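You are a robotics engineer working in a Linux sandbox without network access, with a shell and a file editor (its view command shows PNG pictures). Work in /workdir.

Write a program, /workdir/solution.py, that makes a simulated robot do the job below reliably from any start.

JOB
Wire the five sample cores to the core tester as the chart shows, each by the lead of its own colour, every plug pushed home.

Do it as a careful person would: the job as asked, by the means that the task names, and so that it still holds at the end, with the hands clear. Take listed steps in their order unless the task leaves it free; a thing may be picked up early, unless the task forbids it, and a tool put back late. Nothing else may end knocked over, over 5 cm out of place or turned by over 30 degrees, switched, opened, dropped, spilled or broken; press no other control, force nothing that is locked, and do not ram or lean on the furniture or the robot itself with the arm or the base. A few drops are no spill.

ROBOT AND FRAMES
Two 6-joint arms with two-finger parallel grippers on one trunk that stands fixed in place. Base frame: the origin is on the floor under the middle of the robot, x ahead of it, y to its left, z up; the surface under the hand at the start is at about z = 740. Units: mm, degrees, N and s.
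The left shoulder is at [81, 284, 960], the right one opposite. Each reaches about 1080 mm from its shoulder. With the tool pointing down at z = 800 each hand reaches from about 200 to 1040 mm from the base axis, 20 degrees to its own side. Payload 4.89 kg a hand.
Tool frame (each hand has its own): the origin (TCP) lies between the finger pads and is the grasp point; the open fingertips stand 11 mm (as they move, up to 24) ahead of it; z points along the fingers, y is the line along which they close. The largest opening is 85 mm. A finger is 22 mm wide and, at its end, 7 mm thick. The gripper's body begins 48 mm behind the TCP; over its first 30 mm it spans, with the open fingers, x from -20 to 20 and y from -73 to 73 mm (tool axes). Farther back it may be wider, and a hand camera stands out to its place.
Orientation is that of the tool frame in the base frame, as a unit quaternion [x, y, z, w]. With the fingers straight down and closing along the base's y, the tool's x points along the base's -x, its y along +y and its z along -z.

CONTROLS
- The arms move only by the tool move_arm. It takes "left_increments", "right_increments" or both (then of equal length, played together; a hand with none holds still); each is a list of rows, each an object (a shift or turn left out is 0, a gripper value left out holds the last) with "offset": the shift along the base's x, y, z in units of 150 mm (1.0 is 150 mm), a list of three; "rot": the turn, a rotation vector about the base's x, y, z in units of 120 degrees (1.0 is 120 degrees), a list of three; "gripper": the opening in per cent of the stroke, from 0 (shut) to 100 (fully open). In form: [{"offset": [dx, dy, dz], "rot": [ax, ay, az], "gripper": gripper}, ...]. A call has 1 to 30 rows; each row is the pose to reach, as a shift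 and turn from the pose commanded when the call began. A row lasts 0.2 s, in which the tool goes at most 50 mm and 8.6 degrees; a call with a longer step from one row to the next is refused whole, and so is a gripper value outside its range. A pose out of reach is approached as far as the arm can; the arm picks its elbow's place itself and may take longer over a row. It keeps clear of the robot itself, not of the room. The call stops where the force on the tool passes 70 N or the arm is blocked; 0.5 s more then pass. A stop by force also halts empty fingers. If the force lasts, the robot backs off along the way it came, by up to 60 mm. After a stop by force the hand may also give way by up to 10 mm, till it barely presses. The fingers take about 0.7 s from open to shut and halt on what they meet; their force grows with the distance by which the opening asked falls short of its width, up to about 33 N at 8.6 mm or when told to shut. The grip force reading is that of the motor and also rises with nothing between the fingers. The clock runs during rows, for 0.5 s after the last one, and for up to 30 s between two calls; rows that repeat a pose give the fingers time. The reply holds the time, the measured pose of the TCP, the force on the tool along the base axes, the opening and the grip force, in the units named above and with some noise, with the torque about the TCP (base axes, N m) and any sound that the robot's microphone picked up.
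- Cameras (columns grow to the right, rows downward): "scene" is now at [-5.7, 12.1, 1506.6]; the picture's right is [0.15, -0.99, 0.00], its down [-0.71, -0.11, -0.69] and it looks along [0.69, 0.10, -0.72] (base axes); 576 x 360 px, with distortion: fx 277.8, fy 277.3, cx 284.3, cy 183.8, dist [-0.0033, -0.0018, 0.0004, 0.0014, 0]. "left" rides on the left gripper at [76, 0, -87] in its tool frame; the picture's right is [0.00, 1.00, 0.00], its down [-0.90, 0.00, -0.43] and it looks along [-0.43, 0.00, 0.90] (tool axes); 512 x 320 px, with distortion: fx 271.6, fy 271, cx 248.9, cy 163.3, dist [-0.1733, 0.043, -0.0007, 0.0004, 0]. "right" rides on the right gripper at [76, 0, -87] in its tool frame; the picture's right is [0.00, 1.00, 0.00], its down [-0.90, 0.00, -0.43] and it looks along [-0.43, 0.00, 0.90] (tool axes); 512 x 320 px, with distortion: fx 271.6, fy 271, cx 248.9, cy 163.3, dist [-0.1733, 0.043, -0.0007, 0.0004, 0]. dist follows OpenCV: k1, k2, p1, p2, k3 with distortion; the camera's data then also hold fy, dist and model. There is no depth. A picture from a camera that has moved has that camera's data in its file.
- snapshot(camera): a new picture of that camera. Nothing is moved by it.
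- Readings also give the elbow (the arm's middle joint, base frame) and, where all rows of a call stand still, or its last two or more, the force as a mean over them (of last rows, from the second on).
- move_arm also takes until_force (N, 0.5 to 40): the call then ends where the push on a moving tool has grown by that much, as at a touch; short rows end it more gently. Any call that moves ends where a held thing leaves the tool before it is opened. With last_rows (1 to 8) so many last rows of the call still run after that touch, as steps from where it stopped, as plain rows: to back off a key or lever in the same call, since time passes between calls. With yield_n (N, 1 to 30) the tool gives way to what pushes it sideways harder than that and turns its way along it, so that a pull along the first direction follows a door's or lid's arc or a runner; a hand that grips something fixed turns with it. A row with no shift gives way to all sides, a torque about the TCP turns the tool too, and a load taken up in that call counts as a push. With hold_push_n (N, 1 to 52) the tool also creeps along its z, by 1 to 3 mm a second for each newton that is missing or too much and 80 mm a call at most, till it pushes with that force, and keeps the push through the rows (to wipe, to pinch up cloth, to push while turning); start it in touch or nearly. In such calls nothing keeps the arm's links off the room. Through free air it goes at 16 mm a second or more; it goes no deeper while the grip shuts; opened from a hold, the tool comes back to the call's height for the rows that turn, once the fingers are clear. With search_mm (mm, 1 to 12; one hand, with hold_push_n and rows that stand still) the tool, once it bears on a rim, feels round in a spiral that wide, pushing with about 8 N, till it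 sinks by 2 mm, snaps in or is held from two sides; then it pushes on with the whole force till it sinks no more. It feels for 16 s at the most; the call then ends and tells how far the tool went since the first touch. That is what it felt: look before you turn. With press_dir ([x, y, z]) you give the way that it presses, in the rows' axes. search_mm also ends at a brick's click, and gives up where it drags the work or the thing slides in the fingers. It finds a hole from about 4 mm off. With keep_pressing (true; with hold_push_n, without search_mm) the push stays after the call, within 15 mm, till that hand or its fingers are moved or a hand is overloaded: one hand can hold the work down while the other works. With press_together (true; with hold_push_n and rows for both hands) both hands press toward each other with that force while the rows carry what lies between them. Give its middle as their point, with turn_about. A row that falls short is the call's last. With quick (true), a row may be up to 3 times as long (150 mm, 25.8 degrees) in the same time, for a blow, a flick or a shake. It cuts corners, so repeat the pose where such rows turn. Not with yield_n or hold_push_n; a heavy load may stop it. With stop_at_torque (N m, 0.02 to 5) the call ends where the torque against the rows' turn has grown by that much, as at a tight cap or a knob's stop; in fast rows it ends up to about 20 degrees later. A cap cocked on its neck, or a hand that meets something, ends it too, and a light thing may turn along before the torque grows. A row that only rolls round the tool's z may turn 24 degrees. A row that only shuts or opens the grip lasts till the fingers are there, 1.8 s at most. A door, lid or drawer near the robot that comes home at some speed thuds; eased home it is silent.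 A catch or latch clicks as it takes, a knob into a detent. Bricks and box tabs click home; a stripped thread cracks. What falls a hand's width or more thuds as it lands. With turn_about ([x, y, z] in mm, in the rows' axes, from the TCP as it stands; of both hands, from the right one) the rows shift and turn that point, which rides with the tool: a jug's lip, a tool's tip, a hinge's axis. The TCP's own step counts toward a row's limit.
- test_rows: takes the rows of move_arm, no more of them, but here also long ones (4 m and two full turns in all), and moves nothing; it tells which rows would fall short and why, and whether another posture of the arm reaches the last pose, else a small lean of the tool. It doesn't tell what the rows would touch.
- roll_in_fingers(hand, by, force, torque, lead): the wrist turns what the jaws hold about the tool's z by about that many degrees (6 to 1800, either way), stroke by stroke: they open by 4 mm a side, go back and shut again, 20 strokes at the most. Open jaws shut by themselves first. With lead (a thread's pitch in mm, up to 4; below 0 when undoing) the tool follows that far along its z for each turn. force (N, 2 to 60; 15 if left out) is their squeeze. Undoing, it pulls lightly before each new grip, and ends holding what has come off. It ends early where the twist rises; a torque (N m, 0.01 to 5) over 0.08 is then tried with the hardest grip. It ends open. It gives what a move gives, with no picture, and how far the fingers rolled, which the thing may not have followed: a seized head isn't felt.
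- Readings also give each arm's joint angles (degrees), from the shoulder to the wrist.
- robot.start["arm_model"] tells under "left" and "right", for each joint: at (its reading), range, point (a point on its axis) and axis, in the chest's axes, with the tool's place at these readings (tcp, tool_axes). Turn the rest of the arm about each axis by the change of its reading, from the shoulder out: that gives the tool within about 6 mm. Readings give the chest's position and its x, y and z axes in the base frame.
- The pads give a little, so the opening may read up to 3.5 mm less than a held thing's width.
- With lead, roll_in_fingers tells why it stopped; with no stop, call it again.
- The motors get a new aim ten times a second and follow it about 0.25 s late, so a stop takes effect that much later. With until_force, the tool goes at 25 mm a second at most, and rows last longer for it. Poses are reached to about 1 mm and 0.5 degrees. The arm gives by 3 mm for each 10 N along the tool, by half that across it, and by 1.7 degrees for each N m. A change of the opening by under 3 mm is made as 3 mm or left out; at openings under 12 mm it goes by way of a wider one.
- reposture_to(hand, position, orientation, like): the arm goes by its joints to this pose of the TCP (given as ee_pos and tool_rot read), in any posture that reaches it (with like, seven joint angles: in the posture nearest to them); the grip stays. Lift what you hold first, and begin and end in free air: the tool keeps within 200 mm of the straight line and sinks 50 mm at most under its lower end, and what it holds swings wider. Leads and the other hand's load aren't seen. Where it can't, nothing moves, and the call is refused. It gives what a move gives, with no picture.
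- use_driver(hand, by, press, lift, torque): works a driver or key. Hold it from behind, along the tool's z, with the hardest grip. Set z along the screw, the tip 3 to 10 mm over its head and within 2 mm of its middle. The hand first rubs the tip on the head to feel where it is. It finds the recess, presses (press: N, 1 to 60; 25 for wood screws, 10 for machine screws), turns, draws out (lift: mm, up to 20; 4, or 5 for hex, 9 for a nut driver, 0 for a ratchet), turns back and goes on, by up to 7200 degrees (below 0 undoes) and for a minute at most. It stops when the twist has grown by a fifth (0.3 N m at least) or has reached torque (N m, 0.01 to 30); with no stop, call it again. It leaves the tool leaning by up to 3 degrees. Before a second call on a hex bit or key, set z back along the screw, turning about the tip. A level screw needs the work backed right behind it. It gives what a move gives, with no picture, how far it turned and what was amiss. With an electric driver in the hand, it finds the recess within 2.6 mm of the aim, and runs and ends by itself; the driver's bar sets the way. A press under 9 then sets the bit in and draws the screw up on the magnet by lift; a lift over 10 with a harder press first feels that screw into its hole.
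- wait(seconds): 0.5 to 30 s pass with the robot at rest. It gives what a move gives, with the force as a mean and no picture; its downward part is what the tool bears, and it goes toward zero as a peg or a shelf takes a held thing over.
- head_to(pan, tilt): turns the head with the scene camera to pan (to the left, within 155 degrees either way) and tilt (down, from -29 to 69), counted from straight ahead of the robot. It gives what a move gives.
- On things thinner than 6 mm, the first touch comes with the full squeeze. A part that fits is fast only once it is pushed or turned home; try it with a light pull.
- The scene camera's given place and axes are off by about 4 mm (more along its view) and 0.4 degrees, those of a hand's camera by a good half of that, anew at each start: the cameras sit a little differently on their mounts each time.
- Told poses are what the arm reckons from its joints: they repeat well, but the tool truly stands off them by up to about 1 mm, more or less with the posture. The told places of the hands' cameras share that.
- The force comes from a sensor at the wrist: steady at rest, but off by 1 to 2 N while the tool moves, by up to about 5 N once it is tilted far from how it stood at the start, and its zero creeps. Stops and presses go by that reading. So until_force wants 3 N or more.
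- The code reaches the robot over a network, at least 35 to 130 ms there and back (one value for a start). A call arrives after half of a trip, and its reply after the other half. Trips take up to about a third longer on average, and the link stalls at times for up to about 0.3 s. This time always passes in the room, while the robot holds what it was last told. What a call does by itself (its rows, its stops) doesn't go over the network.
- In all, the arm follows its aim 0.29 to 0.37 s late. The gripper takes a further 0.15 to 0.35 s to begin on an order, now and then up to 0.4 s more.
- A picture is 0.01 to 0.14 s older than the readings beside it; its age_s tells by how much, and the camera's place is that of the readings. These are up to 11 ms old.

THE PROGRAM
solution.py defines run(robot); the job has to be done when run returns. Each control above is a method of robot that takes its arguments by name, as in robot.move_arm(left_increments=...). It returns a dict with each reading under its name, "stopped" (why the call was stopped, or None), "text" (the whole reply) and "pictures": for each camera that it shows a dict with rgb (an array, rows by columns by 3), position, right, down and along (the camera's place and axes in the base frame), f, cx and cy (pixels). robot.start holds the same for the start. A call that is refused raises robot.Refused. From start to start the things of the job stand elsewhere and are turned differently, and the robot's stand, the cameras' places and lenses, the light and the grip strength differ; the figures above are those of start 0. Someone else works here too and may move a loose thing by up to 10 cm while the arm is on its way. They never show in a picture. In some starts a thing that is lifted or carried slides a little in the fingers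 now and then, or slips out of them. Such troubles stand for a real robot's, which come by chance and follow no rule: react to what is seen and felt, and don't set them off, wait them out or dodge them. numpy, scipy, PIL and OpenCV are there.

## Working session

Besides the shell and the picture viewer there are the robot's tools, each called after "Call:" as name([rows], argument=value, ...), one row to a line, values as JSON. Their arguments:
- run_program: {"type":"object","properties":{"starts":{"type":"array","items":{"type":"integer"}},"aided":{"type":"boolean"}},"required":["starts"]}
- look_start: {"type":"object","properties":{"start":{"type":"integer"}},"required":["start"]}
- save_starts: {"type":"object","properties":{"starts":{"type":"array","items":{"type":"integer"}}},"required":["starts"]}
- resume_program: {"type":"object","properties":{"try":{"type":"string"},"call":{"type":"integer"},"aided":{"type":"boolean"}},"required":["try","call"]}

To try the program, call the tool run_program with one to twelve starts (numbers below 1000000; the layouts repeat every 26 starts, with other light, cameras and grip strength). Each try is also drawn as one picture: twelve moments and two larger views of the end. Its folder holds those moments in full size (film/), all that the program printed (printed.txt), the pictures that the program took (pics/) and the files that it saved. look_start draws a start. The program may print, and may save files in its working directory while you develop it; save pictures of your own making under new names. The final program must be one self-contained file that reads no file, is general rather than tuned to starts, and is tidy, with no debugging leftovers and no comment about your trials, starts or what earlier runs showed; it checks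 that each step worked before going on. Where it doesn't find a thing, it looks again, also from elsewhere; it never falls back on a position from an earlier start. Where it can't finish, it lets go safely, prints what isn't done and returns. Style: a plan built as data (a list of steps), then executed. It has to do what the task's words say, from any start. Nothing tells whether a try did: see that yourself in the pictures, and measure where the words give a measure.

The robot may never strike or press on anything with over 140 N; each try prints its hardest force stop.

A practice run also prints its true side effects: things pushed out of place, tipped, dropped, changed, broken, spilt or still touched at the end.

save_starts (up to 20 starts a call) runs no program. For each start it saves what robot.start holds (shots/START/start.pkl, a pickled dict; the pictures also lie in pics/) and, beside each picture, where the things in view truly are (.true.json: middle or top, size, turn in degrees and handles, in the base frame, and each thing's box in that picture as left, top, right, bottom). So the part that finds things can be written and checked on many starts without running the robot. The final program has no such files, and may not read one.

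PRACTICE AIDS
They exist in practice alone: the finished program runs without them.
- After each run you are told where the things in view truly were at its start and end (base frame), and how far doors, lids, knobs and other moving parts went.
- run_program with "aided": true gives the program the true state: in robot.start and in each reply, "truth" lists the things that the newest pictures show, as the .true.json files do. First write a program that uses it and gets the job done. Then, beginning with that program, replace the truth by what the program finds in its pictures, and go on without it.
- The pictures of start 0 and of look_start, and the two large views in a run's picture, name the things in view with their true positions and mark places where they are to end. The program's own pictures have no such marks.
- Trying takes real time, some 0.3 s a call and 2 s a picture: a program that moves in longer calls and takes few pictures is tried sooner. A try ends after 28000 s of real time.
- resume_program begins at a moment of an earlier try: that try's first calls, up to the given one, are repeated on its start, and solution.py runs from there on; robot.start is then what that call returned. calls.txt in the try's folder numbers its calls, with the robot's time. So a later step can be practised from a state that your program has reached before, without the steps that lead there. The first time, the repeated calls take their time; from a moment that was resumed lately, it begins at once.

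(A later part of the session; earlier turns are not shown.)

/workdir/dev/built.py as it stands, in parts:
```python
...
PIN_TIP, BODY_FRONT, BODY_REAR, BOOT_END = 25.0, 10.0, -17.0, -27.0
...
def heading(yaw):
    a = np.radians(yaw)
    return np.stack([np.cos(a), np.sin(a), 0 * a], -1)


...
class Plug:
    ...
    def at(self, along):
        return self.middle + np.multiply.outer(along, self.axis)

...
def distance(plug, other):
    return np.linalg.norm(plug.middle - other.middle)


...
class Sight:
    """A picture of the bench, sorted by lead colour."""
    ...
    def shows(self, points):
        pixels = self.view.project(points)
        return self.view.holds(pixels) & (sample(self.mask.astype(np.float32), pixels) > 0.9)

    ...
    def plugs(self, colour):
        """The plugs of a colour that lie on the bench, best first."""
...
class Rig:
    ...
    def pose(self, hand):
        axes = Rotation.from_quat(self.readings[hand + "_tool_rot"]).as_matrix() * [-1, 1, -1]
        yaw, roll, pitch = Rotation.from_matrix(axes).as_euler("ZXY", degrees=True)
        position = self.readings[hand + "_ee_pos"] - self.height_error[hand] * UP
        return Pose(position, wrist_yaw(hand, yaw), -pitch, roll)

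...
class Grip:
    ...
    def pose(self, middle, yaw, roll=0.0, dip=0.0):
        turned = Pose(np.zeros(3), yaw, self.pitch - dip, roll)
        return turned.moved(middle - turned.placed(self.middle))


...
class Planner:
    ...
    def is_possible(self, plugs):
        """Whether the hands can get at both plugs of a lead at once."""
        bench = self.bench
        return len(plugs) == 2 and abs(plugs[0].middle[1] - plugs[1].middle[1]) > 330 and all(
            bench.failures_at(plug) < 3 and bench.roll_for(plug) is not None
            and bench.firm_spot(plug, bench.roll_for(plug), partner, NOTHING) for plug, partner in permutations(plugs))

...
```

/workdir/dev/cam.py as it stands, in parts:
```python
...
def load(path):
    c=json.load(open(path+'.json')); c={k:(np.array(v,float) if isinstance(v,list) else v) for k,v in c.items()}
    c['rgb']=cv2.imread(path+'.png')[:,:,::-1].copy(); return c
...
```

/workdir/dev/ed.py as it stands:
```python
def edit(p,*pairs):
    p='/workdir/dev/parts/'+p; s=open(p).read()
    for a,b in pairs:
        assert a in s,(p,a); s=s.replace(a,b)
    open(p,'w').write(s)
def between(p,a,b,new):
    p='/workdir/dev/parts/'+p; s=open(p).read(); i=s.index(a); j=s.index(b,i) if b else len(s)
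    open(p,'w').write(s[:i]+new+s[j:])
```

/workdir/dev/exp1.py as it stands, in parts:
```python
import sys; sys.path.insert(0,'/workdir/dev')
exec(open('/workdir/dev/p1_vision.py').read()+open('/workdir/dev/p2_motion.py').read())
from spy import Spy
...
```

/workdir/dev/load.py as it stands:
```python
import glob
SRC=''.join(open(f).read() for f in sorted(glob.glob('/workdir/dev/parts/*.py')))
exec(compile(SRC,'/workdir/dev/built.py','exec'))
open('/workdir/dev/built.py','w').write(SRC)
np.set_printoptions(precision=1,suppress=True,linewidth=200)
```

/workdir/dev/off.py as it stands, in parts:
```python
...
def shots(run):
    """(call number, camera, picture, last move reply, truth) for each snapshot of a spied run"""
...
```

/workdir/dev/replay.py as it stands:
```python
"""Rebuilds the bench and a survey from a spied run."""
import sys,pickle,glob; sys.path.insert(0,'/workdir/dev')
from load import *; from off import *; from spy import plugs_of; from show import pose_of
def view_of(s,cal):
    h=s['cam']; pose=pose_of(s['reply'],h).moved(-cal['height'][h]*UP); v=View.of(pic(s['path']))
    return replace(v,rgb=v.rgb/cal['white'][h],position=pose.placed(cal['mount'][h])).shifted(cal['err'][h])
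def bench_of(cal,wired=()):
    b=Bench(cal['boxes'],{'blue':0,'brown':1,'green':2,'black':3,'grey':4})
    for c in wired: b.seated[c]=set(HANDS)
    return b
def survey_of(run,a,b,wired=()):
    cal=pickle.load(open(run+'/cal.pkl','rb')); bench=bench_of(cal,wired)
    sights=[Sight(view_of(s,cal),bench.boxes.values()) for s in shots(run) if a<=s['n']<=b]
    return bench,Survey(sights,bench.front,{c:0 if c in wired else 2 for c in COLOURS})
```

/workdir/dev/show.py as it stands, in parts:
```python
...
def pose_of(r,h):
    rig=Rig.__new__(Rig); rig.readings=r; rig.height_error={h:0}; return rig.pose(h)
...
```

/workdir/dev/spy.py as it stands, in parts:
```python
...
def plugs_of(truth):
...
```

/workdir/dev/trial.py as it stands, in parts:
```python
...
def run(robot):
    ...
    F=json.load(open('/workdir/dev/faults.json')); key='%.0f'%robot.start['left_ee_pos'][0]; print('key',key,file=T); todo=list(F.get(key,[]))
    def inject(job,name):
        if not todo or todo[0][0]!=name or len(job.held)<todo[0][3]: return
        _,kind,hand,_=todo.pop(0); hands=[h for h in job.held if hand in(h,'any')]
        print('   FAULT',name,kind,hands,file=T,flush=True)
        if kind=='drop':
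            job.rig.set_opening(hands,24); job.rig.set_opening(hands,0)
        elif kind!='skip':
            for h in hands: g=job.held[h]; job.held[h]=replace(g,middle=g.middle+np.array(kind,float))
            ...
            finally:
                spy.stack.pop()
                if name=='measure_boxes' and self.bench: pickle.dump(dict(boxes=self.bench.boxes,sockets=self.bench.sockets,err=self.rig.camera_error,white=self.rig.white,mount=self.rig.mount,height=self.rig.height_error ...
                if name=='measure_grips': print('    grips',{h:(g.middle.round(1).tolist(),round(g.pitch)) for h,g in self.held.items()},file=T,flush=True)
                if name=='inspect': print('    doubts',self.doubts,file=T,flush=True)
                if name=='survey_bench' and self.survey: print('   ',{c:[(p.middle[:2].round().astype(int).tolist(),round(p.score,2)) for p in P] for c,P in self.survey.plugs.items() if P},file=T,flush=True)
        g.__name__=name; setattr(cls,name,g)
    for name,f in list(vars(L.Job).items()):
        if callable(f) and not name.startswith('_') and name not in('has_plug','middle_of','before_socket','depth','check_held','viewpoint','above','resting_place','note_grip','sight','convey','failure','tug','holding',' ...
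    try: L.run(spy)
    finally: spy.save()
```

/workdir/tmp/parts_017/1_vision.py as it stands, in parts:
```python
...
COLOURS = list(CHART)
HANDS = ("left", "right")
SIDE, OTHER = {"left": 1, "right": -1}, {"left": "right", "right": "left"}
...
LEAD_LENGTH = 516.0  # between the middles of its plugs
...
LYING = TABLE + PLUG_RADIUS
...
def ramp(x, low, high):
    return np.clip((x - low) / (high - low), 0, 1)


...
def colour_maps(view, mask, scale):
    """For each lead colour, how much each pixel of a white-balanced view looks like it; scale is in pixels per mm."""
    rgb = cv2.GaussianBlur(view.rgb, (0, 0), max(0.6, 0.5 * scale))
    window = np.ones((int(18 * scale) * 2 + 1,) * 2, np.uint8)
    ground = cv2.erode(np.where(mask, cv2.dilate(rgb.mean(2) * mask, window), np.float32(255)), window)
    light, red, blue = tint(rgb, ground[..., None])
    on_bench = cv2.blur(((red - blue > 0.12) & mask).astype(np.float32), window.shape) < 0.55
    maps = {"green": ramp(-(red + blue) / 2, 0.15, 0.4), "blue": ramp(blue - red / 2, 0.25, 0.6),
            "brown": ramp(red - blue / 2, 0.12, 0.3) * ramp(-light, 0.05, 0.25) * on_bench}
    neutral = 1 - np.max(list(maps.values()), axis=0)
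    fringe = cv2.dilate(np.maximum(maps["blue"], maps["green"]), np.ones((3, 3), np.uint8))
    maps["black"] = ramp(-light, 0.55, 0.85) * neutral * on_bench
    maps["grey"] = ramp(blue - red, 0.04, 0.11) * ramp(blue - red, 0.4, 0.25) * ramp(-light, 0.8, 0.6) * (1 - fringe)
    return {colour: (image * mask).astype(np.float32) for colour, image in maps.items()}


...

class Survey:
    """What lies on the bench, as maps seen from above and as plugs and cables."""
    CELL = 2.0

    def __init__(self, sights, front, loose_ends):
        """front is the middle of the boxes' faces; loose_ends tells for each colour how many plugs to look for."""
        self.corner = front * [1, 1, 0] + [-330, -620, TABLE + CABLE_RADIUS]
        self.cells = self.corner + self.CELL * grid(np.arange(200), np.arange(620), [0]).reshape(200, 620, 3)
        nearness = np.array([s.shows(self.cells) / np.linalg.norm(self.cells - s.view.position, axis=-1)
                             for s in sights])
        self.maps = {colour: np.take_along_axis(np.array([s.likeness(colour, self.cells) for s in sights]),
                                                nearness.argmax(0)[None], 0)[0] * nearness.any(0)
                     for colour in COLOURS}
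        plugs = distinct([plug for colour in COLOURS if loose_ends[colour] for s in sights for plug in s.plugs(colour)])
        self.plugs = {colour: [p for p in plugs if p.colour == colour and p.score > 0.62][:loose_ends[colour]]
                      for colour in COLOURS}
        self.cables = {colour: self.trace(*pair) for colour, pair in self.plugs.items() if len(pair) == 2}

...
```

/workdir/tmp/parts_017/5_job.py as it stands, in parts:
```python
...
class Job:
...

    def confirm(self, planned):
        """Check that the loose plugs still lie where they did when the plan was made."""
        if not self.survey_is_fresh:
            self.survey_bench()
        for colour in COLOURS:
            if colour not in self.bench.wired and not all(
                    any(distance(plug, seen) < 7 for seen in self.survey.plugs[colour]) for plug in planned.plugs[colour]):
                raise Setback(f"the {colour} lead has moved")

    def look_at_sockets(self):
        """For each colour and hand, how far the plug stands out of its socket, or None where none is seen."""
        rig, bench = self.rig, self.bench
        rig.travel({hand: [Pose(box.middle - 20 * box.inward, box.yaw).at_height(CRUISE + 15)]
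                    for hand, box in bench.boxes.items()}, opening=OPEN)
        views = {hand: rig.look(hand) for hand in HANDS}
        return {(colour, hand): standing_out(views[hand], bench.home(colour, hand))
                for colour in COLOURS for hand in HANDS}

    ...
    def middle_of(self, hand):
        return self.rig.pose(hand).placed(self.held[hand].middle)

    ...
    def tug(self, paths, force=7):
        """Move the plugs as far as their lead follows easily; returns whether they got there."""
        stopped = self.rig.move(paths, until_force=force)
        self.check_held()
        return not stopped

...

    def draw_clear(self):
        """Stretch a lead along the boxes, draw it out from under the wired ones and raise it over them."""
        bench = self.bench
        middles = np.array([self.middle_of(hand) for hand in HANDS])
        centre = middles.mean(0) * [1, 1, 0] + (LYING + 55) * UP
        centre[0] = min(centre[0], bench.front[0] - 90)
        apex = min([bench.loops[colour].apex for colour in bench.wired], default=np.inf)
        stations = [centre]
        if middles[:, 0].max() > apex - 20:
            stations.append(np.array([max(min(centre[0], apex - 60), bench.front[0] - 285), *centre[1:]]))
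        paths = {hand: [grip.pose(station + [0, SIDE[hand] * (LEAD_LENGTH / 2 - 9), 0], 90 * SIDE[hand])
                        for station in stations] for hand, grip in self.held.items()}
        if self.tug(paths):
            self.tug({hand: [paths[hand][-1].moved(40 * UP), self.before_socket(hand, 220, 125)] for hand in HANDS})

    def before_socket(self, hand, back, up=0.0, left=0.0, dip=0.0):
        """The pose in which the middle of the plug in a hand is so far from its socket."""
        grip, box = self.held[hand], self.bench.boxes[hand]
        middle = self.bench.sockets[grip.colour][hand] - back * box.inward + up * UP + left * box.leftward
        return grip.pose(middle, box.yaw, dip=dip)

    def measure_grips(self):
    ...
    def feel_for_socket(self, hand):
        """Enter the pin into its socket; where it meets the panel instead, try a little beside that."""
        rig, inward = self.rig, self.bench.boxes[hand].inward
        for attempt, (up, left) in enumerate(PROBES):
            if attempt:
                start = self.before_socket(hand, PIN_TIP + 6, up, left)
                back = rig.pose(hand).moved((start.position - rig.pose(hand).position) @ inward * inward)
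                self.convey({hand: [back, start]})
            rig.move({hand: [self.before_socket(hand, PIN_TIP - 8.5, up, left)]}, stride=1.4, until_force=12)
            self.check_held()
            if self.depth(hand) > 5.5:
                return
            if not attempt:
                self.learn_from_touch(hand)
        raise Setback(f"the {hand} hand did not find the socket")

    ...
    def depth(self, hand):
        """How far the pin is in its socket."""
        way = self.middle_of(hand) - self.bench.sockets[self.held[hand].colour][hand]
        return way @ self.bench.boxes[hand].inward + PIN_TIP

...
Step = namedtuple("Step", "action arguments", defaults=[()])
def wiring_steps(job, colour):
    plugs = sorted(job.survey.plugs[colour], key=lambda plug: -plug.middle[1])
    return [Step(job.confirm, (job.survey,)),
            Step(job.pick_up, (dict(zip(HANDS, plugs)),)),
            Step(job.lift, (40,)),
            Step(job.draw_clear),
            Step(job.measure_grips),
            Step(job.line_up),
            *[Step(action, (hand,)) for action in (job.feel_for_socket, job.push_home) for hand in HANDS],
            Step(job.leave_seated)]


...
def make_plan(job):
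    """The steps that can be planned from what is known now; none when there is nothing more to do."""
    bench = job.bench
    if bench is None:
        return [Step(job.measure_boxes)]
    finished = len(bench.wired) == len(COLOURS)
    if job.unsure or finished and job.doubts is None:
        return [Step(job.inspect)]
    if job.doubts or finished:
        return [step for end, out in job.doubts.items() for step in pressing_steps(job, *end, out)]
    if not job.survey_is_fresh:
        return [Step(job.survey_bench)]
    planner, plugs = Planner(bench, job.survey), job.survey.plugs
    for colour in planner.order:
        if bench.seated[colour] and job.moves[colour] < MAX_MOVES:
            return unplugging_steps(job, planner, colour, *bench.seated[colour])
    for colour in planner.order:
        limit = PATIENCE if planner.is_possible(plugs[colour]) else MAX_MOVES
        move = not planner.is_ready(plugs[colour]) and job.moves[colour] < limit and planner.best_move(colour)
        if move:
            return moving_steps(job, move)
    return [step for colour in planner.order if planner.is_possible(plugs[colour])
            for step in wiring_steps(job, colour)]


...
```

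View /workdir/tmp/b144.png

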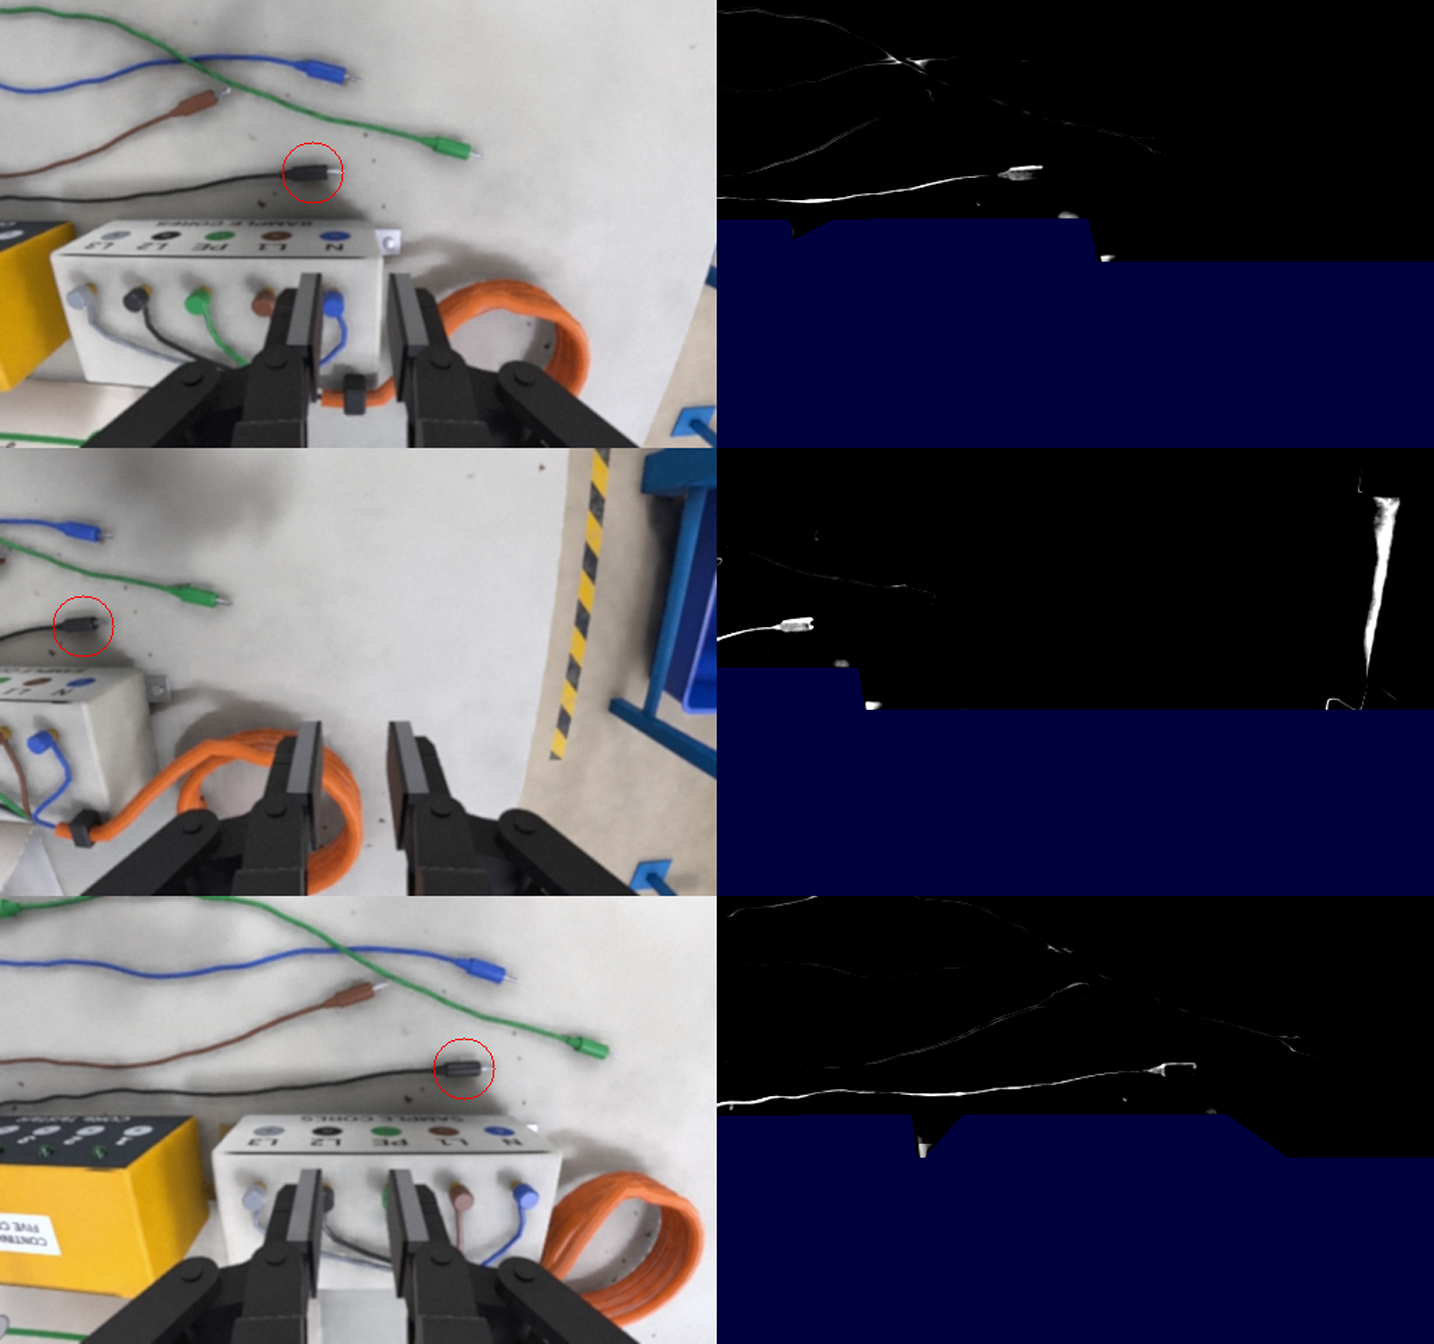

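```bash
cd /workdir; cat dev/ed.py; cat > tmp/blk.py <<'E'
"""scores of true plugs and false ones, first survey of each run + close looks"""
import sys,os; sys.path.insert(0,'/workdir/dev')
from replay import *
import load as L
from multiprocessing import Pool
cols=sys.argv[1].split(',')
def one(run):
    if not os.path.exists(run+'/cal.pkl'): return []
    cal=pickle.load(open(run+'/cal.pkl','rb')); b=bench_of(cal); out=[]
    S=[s for s in shots(run) if s['tag'] and s['tag'].endswith('survey_bench')][:4]+[s for s in shots(run) if s['tag'] and s['tag'].endswith('locate')]
    for s in S:
        si=Sight(view_of(s,cal),b.boxes.values())
        for c in cols:
            T=[t for t in plugs_of(s['truth']) if t[0]==c and abs(t[1][2]-746.5)<3]
            if not T: continue
            if s['tag'].endswith('locate') and min(np.linalg.norm(t[1]-pose_of(s['reply'],s['cam']).position) for t in T)>110: continue
            P=si.plugs(c)
            for t in T:
                pl=Plug(c,t[1],heading(t[2]))
                if not si.shows(pl.at([BODY_FRONT+7,BOOT_END-5])).all(): continue
                m=[p for p in P if distance(p,pl)<8]
                out.append((run,s['n'],c,'T',m[0].score if m else 0,(m[0].middle-t[1])@pl.axis if m else 0,(m[0].middle-t[1])@pl.leftward if m else 0,s['tag'][-6:],t[1].round()))
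            for p in P:
                if all(np.linalg.norm(p.middle-t[1])>=8 for t in plugs_of(s['truth']) if t[0]==c): out.append((run,s['n'],c,'F',p.score,0,0,s['tag'][-6:],p.middle.round()))
    return out
runs=sorted(glob.glob('runs/01[4678]_*'))
with Pool(2) as p: R=sum(p.map(one,runs),[])
for c in cols:
  for tag in('_bench','locate'):
    T=[r for r in R if r[2]==c and r[3]=='T' and r[7]==tag]; F=[r for r in R if r[2]==c and r[3]=='F' and r[7]==tag]
    s=np.array([r[4] for r in T]); e=np.array([r[5:7] for r in T if r[4]])
    print(c,tag,len(T),'scores pct',np.percentile(s,[0,2,5,10,50]).round(2),'err',e.mean(0).round(2),e.std(0).round(2),np.abs(e).max(0).round(1),'false',len(F))
    for r in sorted(T,key=lambda r:r[4])[:4]: print('   T',r[0][5:],r[1],round(r[4],2),r[8])
    for r in sorted(F,key=lambda r:-r[4])[:4]: print('   F',r[0][5:],r[1],round(r[4],2),r[8])
E
time python tmp/blk.py black,grey,brown,blue,green
```

```text
def edit(p,*pairs):
    p='/workdir/dev/parts/'+p; s=open(p).read()
    for a,b in pairs:
        assert a in s,(p,a); s=s.replace(a,b)
    open(p,'w').write(s)
def between(p,a,b,new):
    p='/workdir/dev/parts/'+p; s=open(p).read(); i=s.index(a); j=s.index(b,i) if b else len(s)
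    open(p,'w').write(s[:i]+new+s[j:])
black _bench 55 scores pct [0.  0.1 0.7 0.9 1. ] err [0.8 0. ] [0.8 1.1] [2.6 2.7] false 1
   T 017_start1 25 0 [840. 229. 746.]
   T 018_start144 25 0 [836. 261. 746.]
   T 016_start10 26 0.68 [ 839. -173.  746.]
   T 018_start111 25 0.7 [857. 316. 746.]
   F 017_start16 25 0.68 [865. 282. 746.]
black locate 73 scores pct [0.8 0.8 0.8 0.8 1. ] err [0.5 0.3] [0.6 0.7] [1.9 2.2] false 8
   T 018_start362 31 0.77 [834. 284. 746.]
   T 016_start0 108 0.78 [842. -43. 747.]
   T 017_start6 31 0.81 [798. 233. 746.]
   T 016_start0 31 0.82 [778. 225. 747.]
   F 017_start9 68 0.61 [725.  84. 746.]
   F 016_start0 92 0.6 [774. 193. 746.]
   F 017_start6 134 0.6 [700. 256. 746.]
   F 014_start5 50 0.59 [750. 164. 746.]
grey _bench 59 scores pct [0.  0.6 0.8 0.8 0.9] err [ 0.7 -0.3] [1.  1.2] [3.  2.7] false 0
   T 017_start3 26 0 [862. 253. 746.]
   T 017_start3 25 0.62 [862. 253. 746.]
   T 017_start1 28 0.77 [641. 275. 746.]
   T 016_start13 26 0.78 [ 710. -315.  746.]
grey locate 62 scores pct [0.9 1.  1.  1.  1. ] err [1.1 0.1] [0.6 0.5] [2.2 1.2] false 6
   T 014_start18 207 0.95 [ 706. -328.  747.]
   T 017_start1 196 0.96 [ 619. -238.  747.]
   T 016_start10 173 0.96 [598. 202. 747.]
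   T 017_start1 229 0.96 [ 619. -238.  747.]
   F 018_start54 175 0.68 [650. 351. 746.]
   F 018_start111 129 0.58 [505. 195. 746.]
   F 017_start3 97 0.57 [555. 193. 746.]
   F 018_start227 156 0.56 [488. 167. 746.]
brown _bench 75 scores pct [0.8 0.8 0.9 0.9 0.9] err [ 0.5 -0.1] [0.8 1.1] [2.2 2.4] false 0
   T 018_start111 28 0.79 [719. 164. 747.]
   T 018_start308 28 0.79 [752. 250. 746.]
   T 014_start11 29 0.83 [ 741. -289.  746.]
   T 017_start9 28 0.86 [736.  92. 746.]
brown locate 70 scores pct [0.8 0.8 0.9 0.9 1. ] err [ 0.5 -0. ] [0.6 0.5] [2.1 1.2] false 4
   T 017_start6 63 0.75 [833. 180. 746.]
   T 018_start171 85 0.84 [838. 270. 747.]
   T 014_start12 252 0.87 [697. 292. 747.]
   T 014_start12 224 0.88 [693. 305. 747.]
   F 018_start254 73 0.75 [ 929. -240.  746.]
   F 018_start254 73 0.68 [ 992. -239.  746.]
   F 018_start254 73 0.67 [ 964. -241.  746.]
   F 016_start0 146 0.56 [947. 399. 746.]
blue _bench 61 scores pct [0.9 0.9 0.9 0.9 1. ] err [1.3 0.1] [0.6 0.8] [2.5 1.7] false 1
   T 014_start12 29 0.9 [ 753. -129.  747.]
   T 018_start254 25 0.91 [858. 384. 746.]
   T 018_start335 26 0.92 [ 864. -235.  746.]
   T 018_start111 25 0.93 [774. 280. 746.]
   F 014_start12 26 0.56 [756. -75. 746.]
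blue locate 76 scores pct [0.9 1.  1.  1.  1. ] err [1.  0.1] [0.5 0.5] [2.1 1.7] false 3
   T 014_start5 50 0.88 [773. 218. 747.]
   T 018_start254 106 0.94 [ 777. -120.  747.]
   T 016_start10 206 0.99 [768. 324. 747.]
   T 018_start335 31 0.99 [845. 281. 746.]
   F 014_start12 140 0.57 [686. -14. 746.]
   F 014_start12 156 0.57 [680. 335. 746.]
   F 014_start12 180 0.55 [677. 300. 746.]
green _bench 57 scores pct [0.7 0.7 0.9 0.9 1. ] err [ 1.1 -0. ] [0.7 1. ] [2.5 2.2] false 2
   T 016_start8 26 0.71 [ 715. -208.  746.]
   T 017_start8 26 0.72 [ 715. -208.  746.]
   T 017_start1 28 0.87 [747. 478. 746.]
   T 018_start199 28 0.92 [705. 379. 746.]
   F 018_start82 28 0.57 [551. 605. 746.]
   F 017_start6 28 0.57 [550. 553. 746.]
green locate 73 scores pct [0.9 1.  1.  1.  1. ] err [0.8 0.1] [0.6 0.5] [2.4 1.5] false 1
   T 017_start16 160 0.94 [ 759. -106.  747.]
   T 017_start9 210 0.98 [630. 253. 747.]
   T 014_start5 218 0.98 [604. 418. 747.]
   T 017_start16 195 0.99 [707. 343. 747.]
   F 014_start12 156 0.56 [675. 398. 746.]
real	0m44.946s
user	1m11.333s
sys	0m12.087s
```

```bash
cd /workdir; python - <<'E'
import sys; sys.path.insert(0,'dev')
from ed import *
edit('1_vision.py',('''    maps["black"] = ramp(-light, 0.55, 0.85) * neutral * on_bench
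''','''    shadow = np.maximum(np.log((np.median(ground[mask]) + 8) / (ground + 8)), 0) if mask.any() else 0
    maps["black"] = ramp(0.5 * shadow - light, 0.55, 0.85) * neutral * on_bench
'''))
E
python tmp/blk.py black; sed -i 's/ramp(0.5 \* shadow/ramp(0.35 * shadow/' dev/parts/1_vision.py;  python tmp/blk.py black; sed -i 's/ramp(0.35 \* shadow/ramp(0.65 * shadow/' dev/parts/1_vision.py;  python tmp/blk.py black
```

```text
black _bench 55 scores pct [0.8 0.9 0.9 0.9 1. ] err [1.  0.1] [0.8 1.1] [2.7 2.7] false 7
   T 017_start1 25 0.77 [840. 229. 746.]
   T 018_start281 25 0.86 [812. 280. 746.]
   T 018_start227 26 0.87 [ 808. -189.  746.]
   T 018_start144 25 0.88 [836. 261. 746.]
   F 017_start16 25 0.72 [865. 260. 746.]
   F 017_start16 25 0.7 [865. 227. 746.]
   F 017_start16 25 0.68 [869. 292. 746.]
   F 018_start144 26 0.66 [ 864. -157.  746.]
black locate 73 scores pct [0.8 0.8 0.8 0.9 1. ] err [0.6 0.3] [0.6 0.7] [1.9 2.2] false 12
   T 018_start144 215 0.81 [831. 294. 747.]
   T 017_start6 31 0.82 [798. 233. 746.]
   T 016_start0 31 0.83 [778. 225. 747.]
   T 016_start10 40 0.83 [847. 342. 747.]
   F 017_start6 134 0.72 [859. 261. 746.]
   F 014_start5 70 0.63 [786. 229. 746.]
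   F 017_start6 134 0.62 [700. 255. 746.]
   F 016_start0 92 0.61 [774. 193. 746.]
black _bench 55 scores pct [0.8 0.8 0.9 0.9 1. ] err [0.9 0.1] [0.8 1.1] [2.7 2.7] false 3
   T 018_start144 25 0.83 [836. 261. 746.]
   T 017_start1 25 0.85 [840. 229. 746.]
   T 018_start281 25 0.87 [812. 280. 746.]
   T 018_start227 26 0.87 [ 808. -189.  746.]
   F 017_start16 25 0.73 [869. 293. 746.]
   F 017_start16 25 0.72 [865. 243. 746.]
   F 018_start144 26 0.62 [ 864. -157.  746.]
black locate 73 scores pct [0.8 0.8 0.8 0.9 1. ] err [0.5 0.3] [0.6 0.7] [1.8 2.2] false 8
   T 018_start144 215 0.81 [831. 294. 747.]
   T 017_start6 31 0.82 [798. 233. 746.]
   T 016_start0 31 0.83 [778. 225. 747.]
   T 016_start10 40 0.83 [847. 342. 747.]
   F 014_start5 70 0.62 [787. 230. 746.]
   F 016_start0 92 0.61 [774. 193. 746.]
   F 017_start6 134 0.61 [861. 260. 746.]
   F 017_start9 68 0.61 [725.  84. 746.]
black _bench 55 scores pct [0.6 0.8 0.9 0.9 1. ] err [1.  0.1] [0.8 1.1] [2.7 3. ] false 16
   T 017_start1 25 0.61 [840. 229. 746.]
   T 018_start144 25 0.82 [836. 261. 746.]
   T 018_start281 25 0.85 [812. 280. 746.]
   T 018_start227 26 0.87 [ 808. -189.  746.]
   F 017_start16 25 0.71 [865. 270. 746.]
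   F 018_start144 26 0.69 [ 864. -145.  746.]
   F 017_start3 25 0.64 [866. 271. 746.]
   F 017_start16 25 0.62 [865. 222. 746.]
black locate 73 scores pct [0.8 0.8 0.8 0.8 1. ] err [0.6 0.3] [0.6 0.7] [1.9 2.2] false 12
   T 018_start144 215 0.8 [831. 294. 747.]
   T 017_start6 31 0.82 [798. 233. 746.]
   T 016_start10 40 0.83 [847. 342. 747.]
   T 016_start0 31 0.83 [778. 225. 747.]
   F 017_start6 134 0.76 [859. 261. 746.]
   F 017_start9 144 0.66 [859. 168. 746.]
   F 016_start10 31 0.62 [ 840. -123.  746.]
   F 017_start6 134 0.62 [700. 255. 746.]
```

```bash
cd /workdir; sed -i 's/ramp(0.65 \* shadow/ramp(0.35 * shadow/' dev/parts/1_vision.py; python - <<'E'
import sys; sys.path.insert(0,'dev')
from ed import *
edit('1_vision.py',
('''class Survey:
''','''def likeliest(plugs, count):
    """The best choice of so many plugs, or fewer, that one lead can join."""
    choices = [list(chosen) for size in range(count + 1) for chosen in combinations(plugs, size)
               if size < 2 or distance(*chosen) < LEAD_LENGTH + 15]
    return max(choices, key=lambda chosen: sum(plug.score for plug in chosen))


class Survey:
'''),
('''        self.plugs = {colour: [p for p in plugs if p.colour == colour and p.score > 0.62][:loose_ends[colour]]
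                      for colour in COLOURS}
''','''        plugs = [plug for plug in plugs if plug.score > 0.62 and abs(plug.middle[1] - front[1]) < 600]
        self.plugs = {colour: likeliest([plug for plug in plugs if plug.colour == colour], loose_ends[colour])
                      for colour in COLOURS}
'''))
between('5_job.py','    def confirm(self, planned):','    def look_at_sockets(self):','')
edit('5_job.py',
('''    return [Step(job.confirm, (job.survey,)),
            Step(job.pick_up, (dict(zip(HANDS, plugs)),)),
''','''    return [Step(job.pick_up, (dict(zip(HANDS, plugs)),)),
'''),
('''    return [step for colour in planner.order if planner.is_possible(plugs[colour])
            for step in wiring_steps(job, colour)]
''','''    return next((wiring_steps(job, colour) for colour in planner.order if planner.is_possible(plugs[colour])), [])
'''),
('''            if self.depth(hand) > 5.5:
''','''            if self.depth(hand) > (3.3 if attempt else 5.5):
'''))
between('5_job.py','    def draw_clear(self):','    def before_socket(','''    def draw_clear(self):
        """Stretch a lead along the boxes, draw it out from under the wired ones and raise it over them.

        It is bent only when it is well inside the bench, in case another lead rides on it.
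        """
        bench, colour = self.bench, self.held["left"].colour
        middles = np.array([self.middle_of(hand) for hand in HANDS])
        x, y, _ = middles.mean(0)
        x = min(x, bench.front[0] - 90)
        apex = min([bench.loops[other].apex for other in bench.wired], default=np.inf)
        stations = [(x, y, LYING + 55)]
        if middles[:, 0].max() > apex - 20:
            x = max(min(x, apex - 60), bench.front[0] - 285)
            stations.append((x, y, LYING + 55))
        stretched = {hand: lambda station, hand=hand: self.held[hand].pose(
            np.add(station, [0, SIDE[hand] * (LEAD_LENGTH / 2 - 9), 0]), 90 * SIDE[hand]) for hand in HANDS}
        if self.tug({hand: [stretched[hand](station) for station in stations] for hand in HANDS}):
            stations = [(x, y, LYING + 130), (bench.front[0] - 120, bench.loops[colour].centre[1], LYING + 170)]
            self.tug({hand: [*map(stretched[hand], stations), self.before_socket(hand, 120, 130)] for hand in HANDS})

''')
E
python -c "import sys;sys.path.insert(0,'dev');import load"; sed -n '/def draw_clear/,/def before_socket/p' dev/parts/5_job.py; cat dev/faults.json; cat solution.py
```

```text
    def draw_clear(self):
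        """Stretch a lead along the boxes, draw it out from under the wired ones and raise it over them.

        It is bent only when it is well inside the bench, in case another lead rides on it.
        """
        bench, colour = self.bench, self.held["left"].colour
        middles = np.array([self.middle_of(hand) for hand in HANDS])
        x, y, _ = middles.mean(0)
        x = min(x, bench.front[0] - 90)
        apex = min([bench.loops[other].apex for other in bench.wired], default=np.inf)
        stations = [(x, y, LYING + 55)]
        if middles[:, 0].max() > apex - 20:
            x = max(min(x, apex - 60), bench.front[0] - 285)
            stations.append((x, y, LYING + 55))
        stretched = {hand: lambda station, hand=hand: self.held[hand].pose(
            np.add(station, [0, SIDE[hand] * (LEAD_LENGTH / 2 - 9), 0]), 90 * SIDE[hand]) for hand in HANDS}
        if self.tug({hand: [stretched[hand](station) for station in stations] for hand in HANDS}):
            stations = [(x, y, LYING + 130), (bench.front[0] - 120, bench.loops[colour].centre[1], LYING + 170)]
            self.tug({hand: [*map(stretched[hand], stations), self.before_socket(hand, 120, 130)] for hand in HANDS})

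    def before_socket(self, hand, back, up=0.0, left=0.0, dip=0.0):
{}
import sys; sys.path.insert(0,'/workdir/dev')
from trial import run
```

```bash
cd /workdir; python - <<'E'
import sys; sys.path.insert(0,'dev')
from ed import *
between('5_job.py','    def draw_clear(self):','    def before_socket(','''    def draw_clear(self):
        """Stretch a lead along the boxes, draw it out from under the wired ones and raise it over them.

        It is bent into its loop only well inside the bench, in case another lead rides on it.
        """
        bench, loop = self.bench, self.bench.loops[self.held["left"].colour]
        middles = np.array([self.middle_of(hand) for hand in HANDS])
        apex = min([bench.loops[colour].apex for colour in bench.wired], default=np.inf)
        x, y = min(middles[:, 0].mean(), bench.front[0] - 90), middles[:, 1].mean()
        low = [(x, y, LYING + 55)]
        if middles[:, 0].max() > apex - 20:
            x = max(min(x, apex - 60), bench.front[0] - 285)
            low.append((x, y, LYING + 55))
        high = [(x, y, LYING + 130), (bench.front[0] - 120, loop.centre[1], LYING + 170)]
        if self.tug({hand: self.stretched(hand, low) for hand in HANDS}):
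            self.tug({hand: [*self.stretched(hand, high), self.before_socket(hand, 120, 130)] for hand in HANDS})

    def stretched(self, hand, centres):
        """The poses in which a hand holds its end of a lead that is stretched from left to right."""
        end = [0, SIDE[hand] * (LEAD_LENGTH / 2 - 9), 0]
        return [self.held[hand].pose(np.add(centre, end), 90 * SIDE[hand]) for centre in centres]

''')
s=open('dev/trial.py').read()
s=s.replace("'holding','aside')","'holding','aside','stretched')")
s=s.replace("    def inject(job,name):","""    if F.get('invert'):
        f0=L.Survey.lies_on; L.Survey.lies_on=lambda self,a,b: f0(self,b,a)
    def inject(job,name):""")
open('dev/trial.py','w').write(s)
E
python -c "import sys;sys.path.insert(0,'dev');import load"; python tmp/plan26.py | tail -30; echo '{"invert": true}' > dev/faults.json
```

```text
0 blac brow blue grey gree []   0.2
1 blac gree blue brow grey ['blue-r r0 [ -6 -80] 2.2']   1.9
2 blac blue brow grey gree []   0.3
3 grey blac brow gree blue ['grey-r r0 [ -4 -64] 2.5']   1.7
4 blac blue brow grey gree []   0.2
5 blac grey gree brow blue ['green-l r0 [-138 -541] 6.7 AFRESH']   1.8
6 brow blac grey blue gree ['black-l r0 [-96  34] 1.9', 'grey-l r0 [-76   3] 2.0']   6.1
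7 blac brow grey gree blue ['black-r r0 [ -42 -131] 2.4', 'brown-l r0 [-4 26] 0.9']   3.5
8 blac grey blue gree brow []   0.2
9 blac brow blue grey gree ['black-r r0 [-134 -189] 4.4', 'grey-l r0 [ 58 105] 2.7']   3.4
10 blac brow grey gree blue []   0.3
11 blue blac brow grey gree ['black-r r0 [-108  300] 7.3 AFRESH']   1.7
12 grey blac brow gree blue []   0.2
13 blac blue grey brow gree []   0.2
14 blac gree brow grey blue ['brown-l r0 [-112  -11] 1.7']   1.7
15 blac brow blue grey gree ['grey-l r0 [-38  52] 1.8']   1.9
16 blac gree grey brow blue []   0.2
17 blac blue grey brow gree []   0.2
18 brow blue blac grey gree ['black-l r-12 [ -98 -341] 15.1 AFRESH']   2.2
19 gree blac brow grey blue ['black-r r4 [-10 -24] 4.2']   1.9
20 blac brow blue grey gree ['black-r r0 [   4 -129] 4.6']   1.6
21 blac brow grey blue gree []   0.2
22 blue blac grey gree brow []   0.2
23 blue blac brow grey gree []   0.2
24 blac blue brow grey gree []   0.2
25 blac blue brow grey gree []   0.2
```

Call:
run_program(starts=[199,16,13,21,24,2], aided=true)

```text
start 199: the program ran to its end; ended at 647 s after 303 calls; force stops 0; side effects: none; picture: runs/019_start199/film.png
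truly, at the start (base frame, mm): grey test lead middle [669.0, 137.0, 743.0]; test plug middle [670.0, 391.0, 746.0], turned 5.0 degrees; test plug middle [667.0, -114.0, 746.0], turned -167.0 degrees; green test lead middle [708.0, 121.0, 743.0]; test plug middle [705.0, 379.0, 746.0], turned 1.0 degrees; test plug middle [709.0, -137.0, 746.0], turned 180.0 degrees; brown test lead middle [684.0, 12.0, 744.0]; test plug middle [635.0, 263.0, 746.0], turned 8.0 degrees; test plug middle [700.0, -244.0, 746.0], turned -178.0 degrees; blue test lead middle [821.0, 167.0, 743.0]; test plug middle [859.0, 416.0, 746.0], turned -1.0 degrees; test plug middle [821.0, -73.0, 747.0], turned -143.0 degrees; black test lead middle [795.0, -46.0, 743.0]; test plug middle [796.0, 201.0, 747.0], turned -148.0 degrees; test plug middle [768.0, -297.0, 747.0], turned 4.0 degrees
truly, at the end (base frame, mm): grey test lead middle [741.0, 84.0, 758.0]; test plug middle [863.0, 161.0, 785.0], turned 54.0 degrees; test plug middle [863.0, -25.0, 785.0], turned -98.0 degrees; green test lead middle [761.0, 66.0, 769.0]; test plug middle [863.0, 245.0, 785.0], turned -65.0 degrees; test plug middle [863.0, -109.0, 785.0], turned -157.0 degrees; brown test lead middle [740.0, 159.0, 763.0]; test plug middle [863.0, 287.0, 785.0], turned -91.0 degrees; test plug middle [863.0, 59.0, 785.0], turned -89.0 degrees; blue test lead middle [780.0, 130.0, 775.0]; test plug middle [863.0, -67.0, 785.0], turned -89.0 degrees; test plug middle [863.0, 329.0, 785.0], turned -93.0 degrees; black test lead middle [735.0, 108.0, 756.0]; test plug middle [863.0, 203.0, 785.0], turned 86.0 degrees; test plug middle [863.0, 17.0, 785.0], turned 97.0 degrees
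leave_seated: a plug was not heard to snap in
pick_up: the blue plug is not held alone: the fingers shut to 2 mm
feel_for_socket: the left hand did not find the socket
All five cores are wired.

start 16: the program ran to its end; ended at 414 s after 202 calls; force stops 0; side effects: none; picture: runs/019_start16/film.png
truly, at the start (base frame, mm): grey test lead middle [650.0, -94.0, 743.0]; test plug middle [670.0, 164.0, 746.0], turned 176.0 degrees; test plug middle [637.0, -351.0, 746.0], turned -3.0 degrees; green test lead middle [765.0, 152.0, 743.0]; test plug middle [770.0, 410.0, 746.0], turned -1.0 degrees; test plug middle [758.0, -106.0, 746.0], turned 178.0 degrees; brown test lead middle [711.0, 3.0, 743.0]; test plug middle [728.0, 261.0, 746.0], turned -3.0 degrees; test plug middle [693.0, -254.0, 746.0], turned 176.0 degrees; blue test lead middle [674.0, -7.0, 743.0]; test plug middle [687.0, 251.0, 746.0], turned 176.0 degrees; test plug middle [657.0, -265.0, 746.0], turned -3.0 degrees; black test lead middle [841.0, 95.0, 743.0]; test plug middle [876.0, 351.0, 746.0], turned -7.0 degrees; test plug middle [803.0, -160.0, 746.0], turned 171.0 degrees
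truly, at the end (base frame, mm): grey test lead middle [734.0, 13.0, 759.0]; test plug middle [863.0, 111.0, 785.0], turned -81.0 degrees; test plug middle [863.0, -75.0, 785.0], turned -173.0 degrees; green test lead middle [762.0, 15.0, 768.0]; test plug middle [863.0, 195.0, 785.0], turned -87.0 degrees; test plug middle [863.0, -159.0, 785.0], turned -94.0 degrees; brown test lead middle [737.0, 115.0, 761.0]; test plug middle [863.0, 237.0, 785.0], turned -88.0 degrees; test plug middle [863.0, 9.0, 785.0], turned -93.0 degrees; blue test lead middle [778.0, 81.0, 775.0]; test plug middle [863.0, 279.0, 785.0], turned 83.0 degrees; test plug middle [863.0, -117.0, 785.0], turned 165.0 degrees; black test lead middle [734.0, 55.0, 758.0]; test plug middle [863.0, 153.0, 785.0], turned 82.0 degrees; test plug middle [863.0, -33.0, 785.0], turned 95.0 degrees
All five cores are wired.

start 13: the program ran to its end; ended at 466 s after 224 calls; force stops 0; side effects: none; picture: runs/019_start13/film.png
truly, at the start (base frame, mm): grey test lead middle [683.0, -59.0, 742.0]; test plug middle [657.0, 198.0, 746.0], turned 54.0 degrees; test plug middle [710.0, -315.0, 746.0], turned 9.0 degrees; green test lead middle [655.0, 36.0, 743.0]; test plug middle [619.0, 291.0, 746.0], turned 9.0 degrees; test plug middle [689.0, -220.0, 746.0], turned -172.0 degrees; brown test lead middle [713.0, 74.0, 743.0]; test plug middle [680.0, 330.0, 746.0], turned 8.0 degrees; test plug middle [745.0, -182.0, 746.0], turned -173.0 degrees; blue test lead middle [839.0, 117.0, 742.0]; test plug middle [834.0, 374.0, 746.0], turned 124.0 degrees; test plug middle [844.0, -141.0, 746.0], turned 4.0 degrees; black test lead middle [781.0, 10.0, 743.0]; test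 plug middle [757.0, 267.0, 746.0], turned 6.0 degrees; test plug middle [803.0, -247.0, 746.0], turned -175.0 degrees
truly, at the end (base frame, mm): grey test lead middle [733.0, 15.0, 761.0]; test plug middle [863.0, 111.0, 785.0], turned 24.0 degrees; test plug middle [863.0, -75.0, 785.0], turned 99.0 degrees; green test lead middle [761.0, 16.0, 770.0]; test plug middle [863.0, 195.0, 785.0], turned 0.0 degrees; test plug middle [863.0, -159.0, 785.0], turned 114.0 degrees; brown test lead middle [737.0, 118.0, 761.0]; test plug middle [863.0, 237.0, 785.0], turned -82.0 degrees; test plug middle [863.0, 9.0, 785.0], turned -102.0 degrees; blue test lead middle [780.0, 81.0, 769.0]; test plug middle [863.0, 279.0, 785.0], turned -73.0 degrees; test plug middle [863.0, -117.0, 785.0], turned 94.0 degrees; black test lead middle [735.0, 54.0, 756.0]; test plug middle [863.0, 153.0, 785.0], turned -87.0 degrees; test plug middle [863.0, -33.0, 785.0], turned -97.0 degrees
leave_seated: a plug was not heard to snap in
All five cores are wired.

start 21: the program ran to its end; ended at 514 s after 247 calls; force stops 0; side effects: none; picture: runs/019_start21/film.png
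truly, at the start (base frame, mm): grey test lead middle [624.0, 6.0, 742.0]; test plug middle [606.0, 263.0, 746.0], turned 59.0 degrees; test plug middle [641.0, -252.0, 746.0], turned 7.0 degrees; green test lead middle [649.0, 82.0, 743.0]; test plug middle [644.0, 340.0, 746.0], turned 1.0 degrees; test plug middle [651.0, -176.0, 746.0], turned -180.0 degrees; brown test lead middle [725.0, 2.0, 744.0]; test plug middle [801.0, 243.0, 750.0], turned -15.0 degrees; test plug middle [698.0, -254.0, 746.0], turned 175.0 degrees; blue test lead middle [746.0, 93.0, 743.0]; test plug middle [727.0, 351.0, 746.0], turned 3.0 degrees; test plug middle [762.0, -164.0, 746.0], turned -177.0 degrees; black test lead middle [829.0, 23.0, 743.0]; test plug middle [812.0, 280.0, 746.0], turned 4.0 degrees; test plug middle [846.0, -235.0, 746.0], turned -177.0 degrees
truly, at the end (base frame, mm): grey test lead middle [734.0, 14.0, 759.0]; test plug middle [863.0, 111.0, 785.0], turned -74.0 degrees; test plug middle [863.0, -75.0, 785.0], turned -106.0 degrees; green test lead middle [762.0, 17.0, 768.0]; test plug middle [863.0, 195.0, 785.0], turned 50.0 degrees; test plug middle [863.0, -159.0, 785.0], turned 119.0 degrees; brown test lead middle [740.0, 129.0, 759.0]; test plug middle [863.0, 9.0, 785.0], turned 90.0 degrees; test plug middle [863.0, 237.0, 785.0], turned 90.0 degrees; blue test lead middle [779.0, 81.0, 773.0]; test plug middle [863.0, 279.0, 785.0], turned 66.0 degrees; test plug middle [863.0, -117.0, 785.0], turned 107.0 degrees; black test lead middle [736.0, 47.0, 758.0]; test plug middle [863.0, 153.0, 785.0], turned 87.0 degrees; test plug middle [863.0, -33.0, 785.0], turned 93.0 degrees
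All five cores are wired.

start 24: the program ran to its end; ended at 417 s after 212 calls; force stops 0; side effects: none; picture: runs/019_start24/film.png
truly, at the start (base frame, mm): grey test lead middle [667.0, -95.0, 743.0]; test plug middle [616.0, 158.0, 746.0], turned 4.0 degrees; test plug middle [729.0, -345.0, 746.0], turned -169.0 degrees; green test lead middle [689.0, 14.0, 743.0]; test plug middle [704.0, 270.0, 746.0], turned -4.0 degrees; test plug middle [664.0, -242.0, 746.0], turned 179.0 degrees; brown test lead middle [738.0, 36.0, 743.0]; test plug middle [747.0, 294.0, 746.0], turned -2.0 degrees; test plug middle [727.0, -222.0, 746.0], turned 177.0 degrees; blue test lead middle [781.0, 80.0, 742.0]; test plug middle [783.0, 338.0, 746.0], turned 122.0 degrees; test plug middle [779.0, -178.0, 746.0], turned 2.0 degrees; black test lead middle [831.0, 26.0, 743.0]; test plug middle [834.0, 284.0, 746.0], turned 0.0 degrees; test plug middle [826.0, -232.0, 746.0], turned 179.0 degrees
truly, at the end (base frame, mm): grey test lead middle [747.0, -16.0, 765.0]; test plug middle [863.0, 111.0, 785.0], turned -89.0 degrees; test plug middle [863.0, -75.0, 785.0], turned -91.0 degrees; green test lead middle [760.0, 14.0, 766.0]; test plug middle [863.0, 194.0, 785.0], turned -67.0 degrees; test plug middle [863.0, -158.0, 785.0], turned 98.0 degrees; brown test lead middle [737.0, 118.0, 761.0]; test plug middle [863.0, 237.0, 785.0], turned -88.0 degrees; test plug middle [863.0, 9.0, 785.0], turned -93.0 degrees; blue test lead middle [780.0, 81.0, 769.0]; test plug middle [863.0, 279.0, 785.0], turned 77.0 degrees; test plug middle [863.0, -117.0, 785.0], turned -108.0 degrees; black test lead middle [735.0, 54.0, 756.0];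 test plug middle [863.0, 153.0, 785.0], turned 86.0 degrees; test plug middle [863.0, -33.0, 785.0], turned 107.0 degrees
All five cores are wired.

start 2: the program ran to its end; ended at 395 s after 207 calls; force stops 0; side effects: none; picture: runs/019_start2/film.png
truly, at the start (base frame, mm): grey test lead middle [631.0, 107.0, 742.0]; test plug middle [652.0, 364.0, 746.0], turned 118.0 degrees; test plug middle [609.0, -150.0, 746.0], turned -2.0 degrees; green test lead middle [672.0, 148.0, 743.0]; test plug middle [697.0, 404.0, 746.0], turned -5.0 degrees; test plug middle [645.0, -109.0, 746.0], turned 174.0 degrees; brown test lead middle [694.0, 76.0, 743.0]; test plug middle [725.0, 332.0, 746.0], turned -7.0 degrees; test plug middle [660.0, -180.0, 746.0], turned 172.0 degrees; blue test lead middle [852.0, 139.0, 742.0]; test plug middle [860.0, 396.0, 746.0], turned 121.0 degrees; test plug middle [844.0, -119.0, 746.0], turned 1.0 degrees; black test lead middle [767.0, 102.0, 743.0]; test plug middle [820.0, 355.0, 746.0], turned -12.0 degrees; test plug middle [712.0, -150.0, 746.0], turned 167.0 degrees
truly, at the end (base frame, mm): grey test lead middle [733.0, 63.0, 761.0]; test plug middle [863.0, 161.0, 785.0], turned -74.0 degrees; test plug middle [863.0, -25.0, 785.0], turned 113.0 degrees; green test lead middle [761.0, 66.0, 770.0]; test plug middle [863.0, 245.0, 785.0], turned 58.0 degrees; test plug middle [863.0, -109.0, 785.0], turned 173.0 degrees; brown test lead middle [737.0, 169.0, 762.0]; test plug middle [863.0, 287.0, 785.0], turned -84.0 degrees; test plug middle [863.0, 59.0, 785.0], turned -114.0 degrees; blue test lead middle [780.0, 131.0, 770.0]; test plug middle [863.0, 329.0, 785.0], turned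 87.0 degrees; test plug middle [863.0, -67.0, 785.0], turned 93.0 degrees; black test lead middle [734.0, 104.0, 756.0]; test plug middle [863.0, 203.0, 785.0], turned 84.0 degrees; test plug middle [863.0, 17.0, 785.0], turned 127.0 degrees
All five cores are wired.
```

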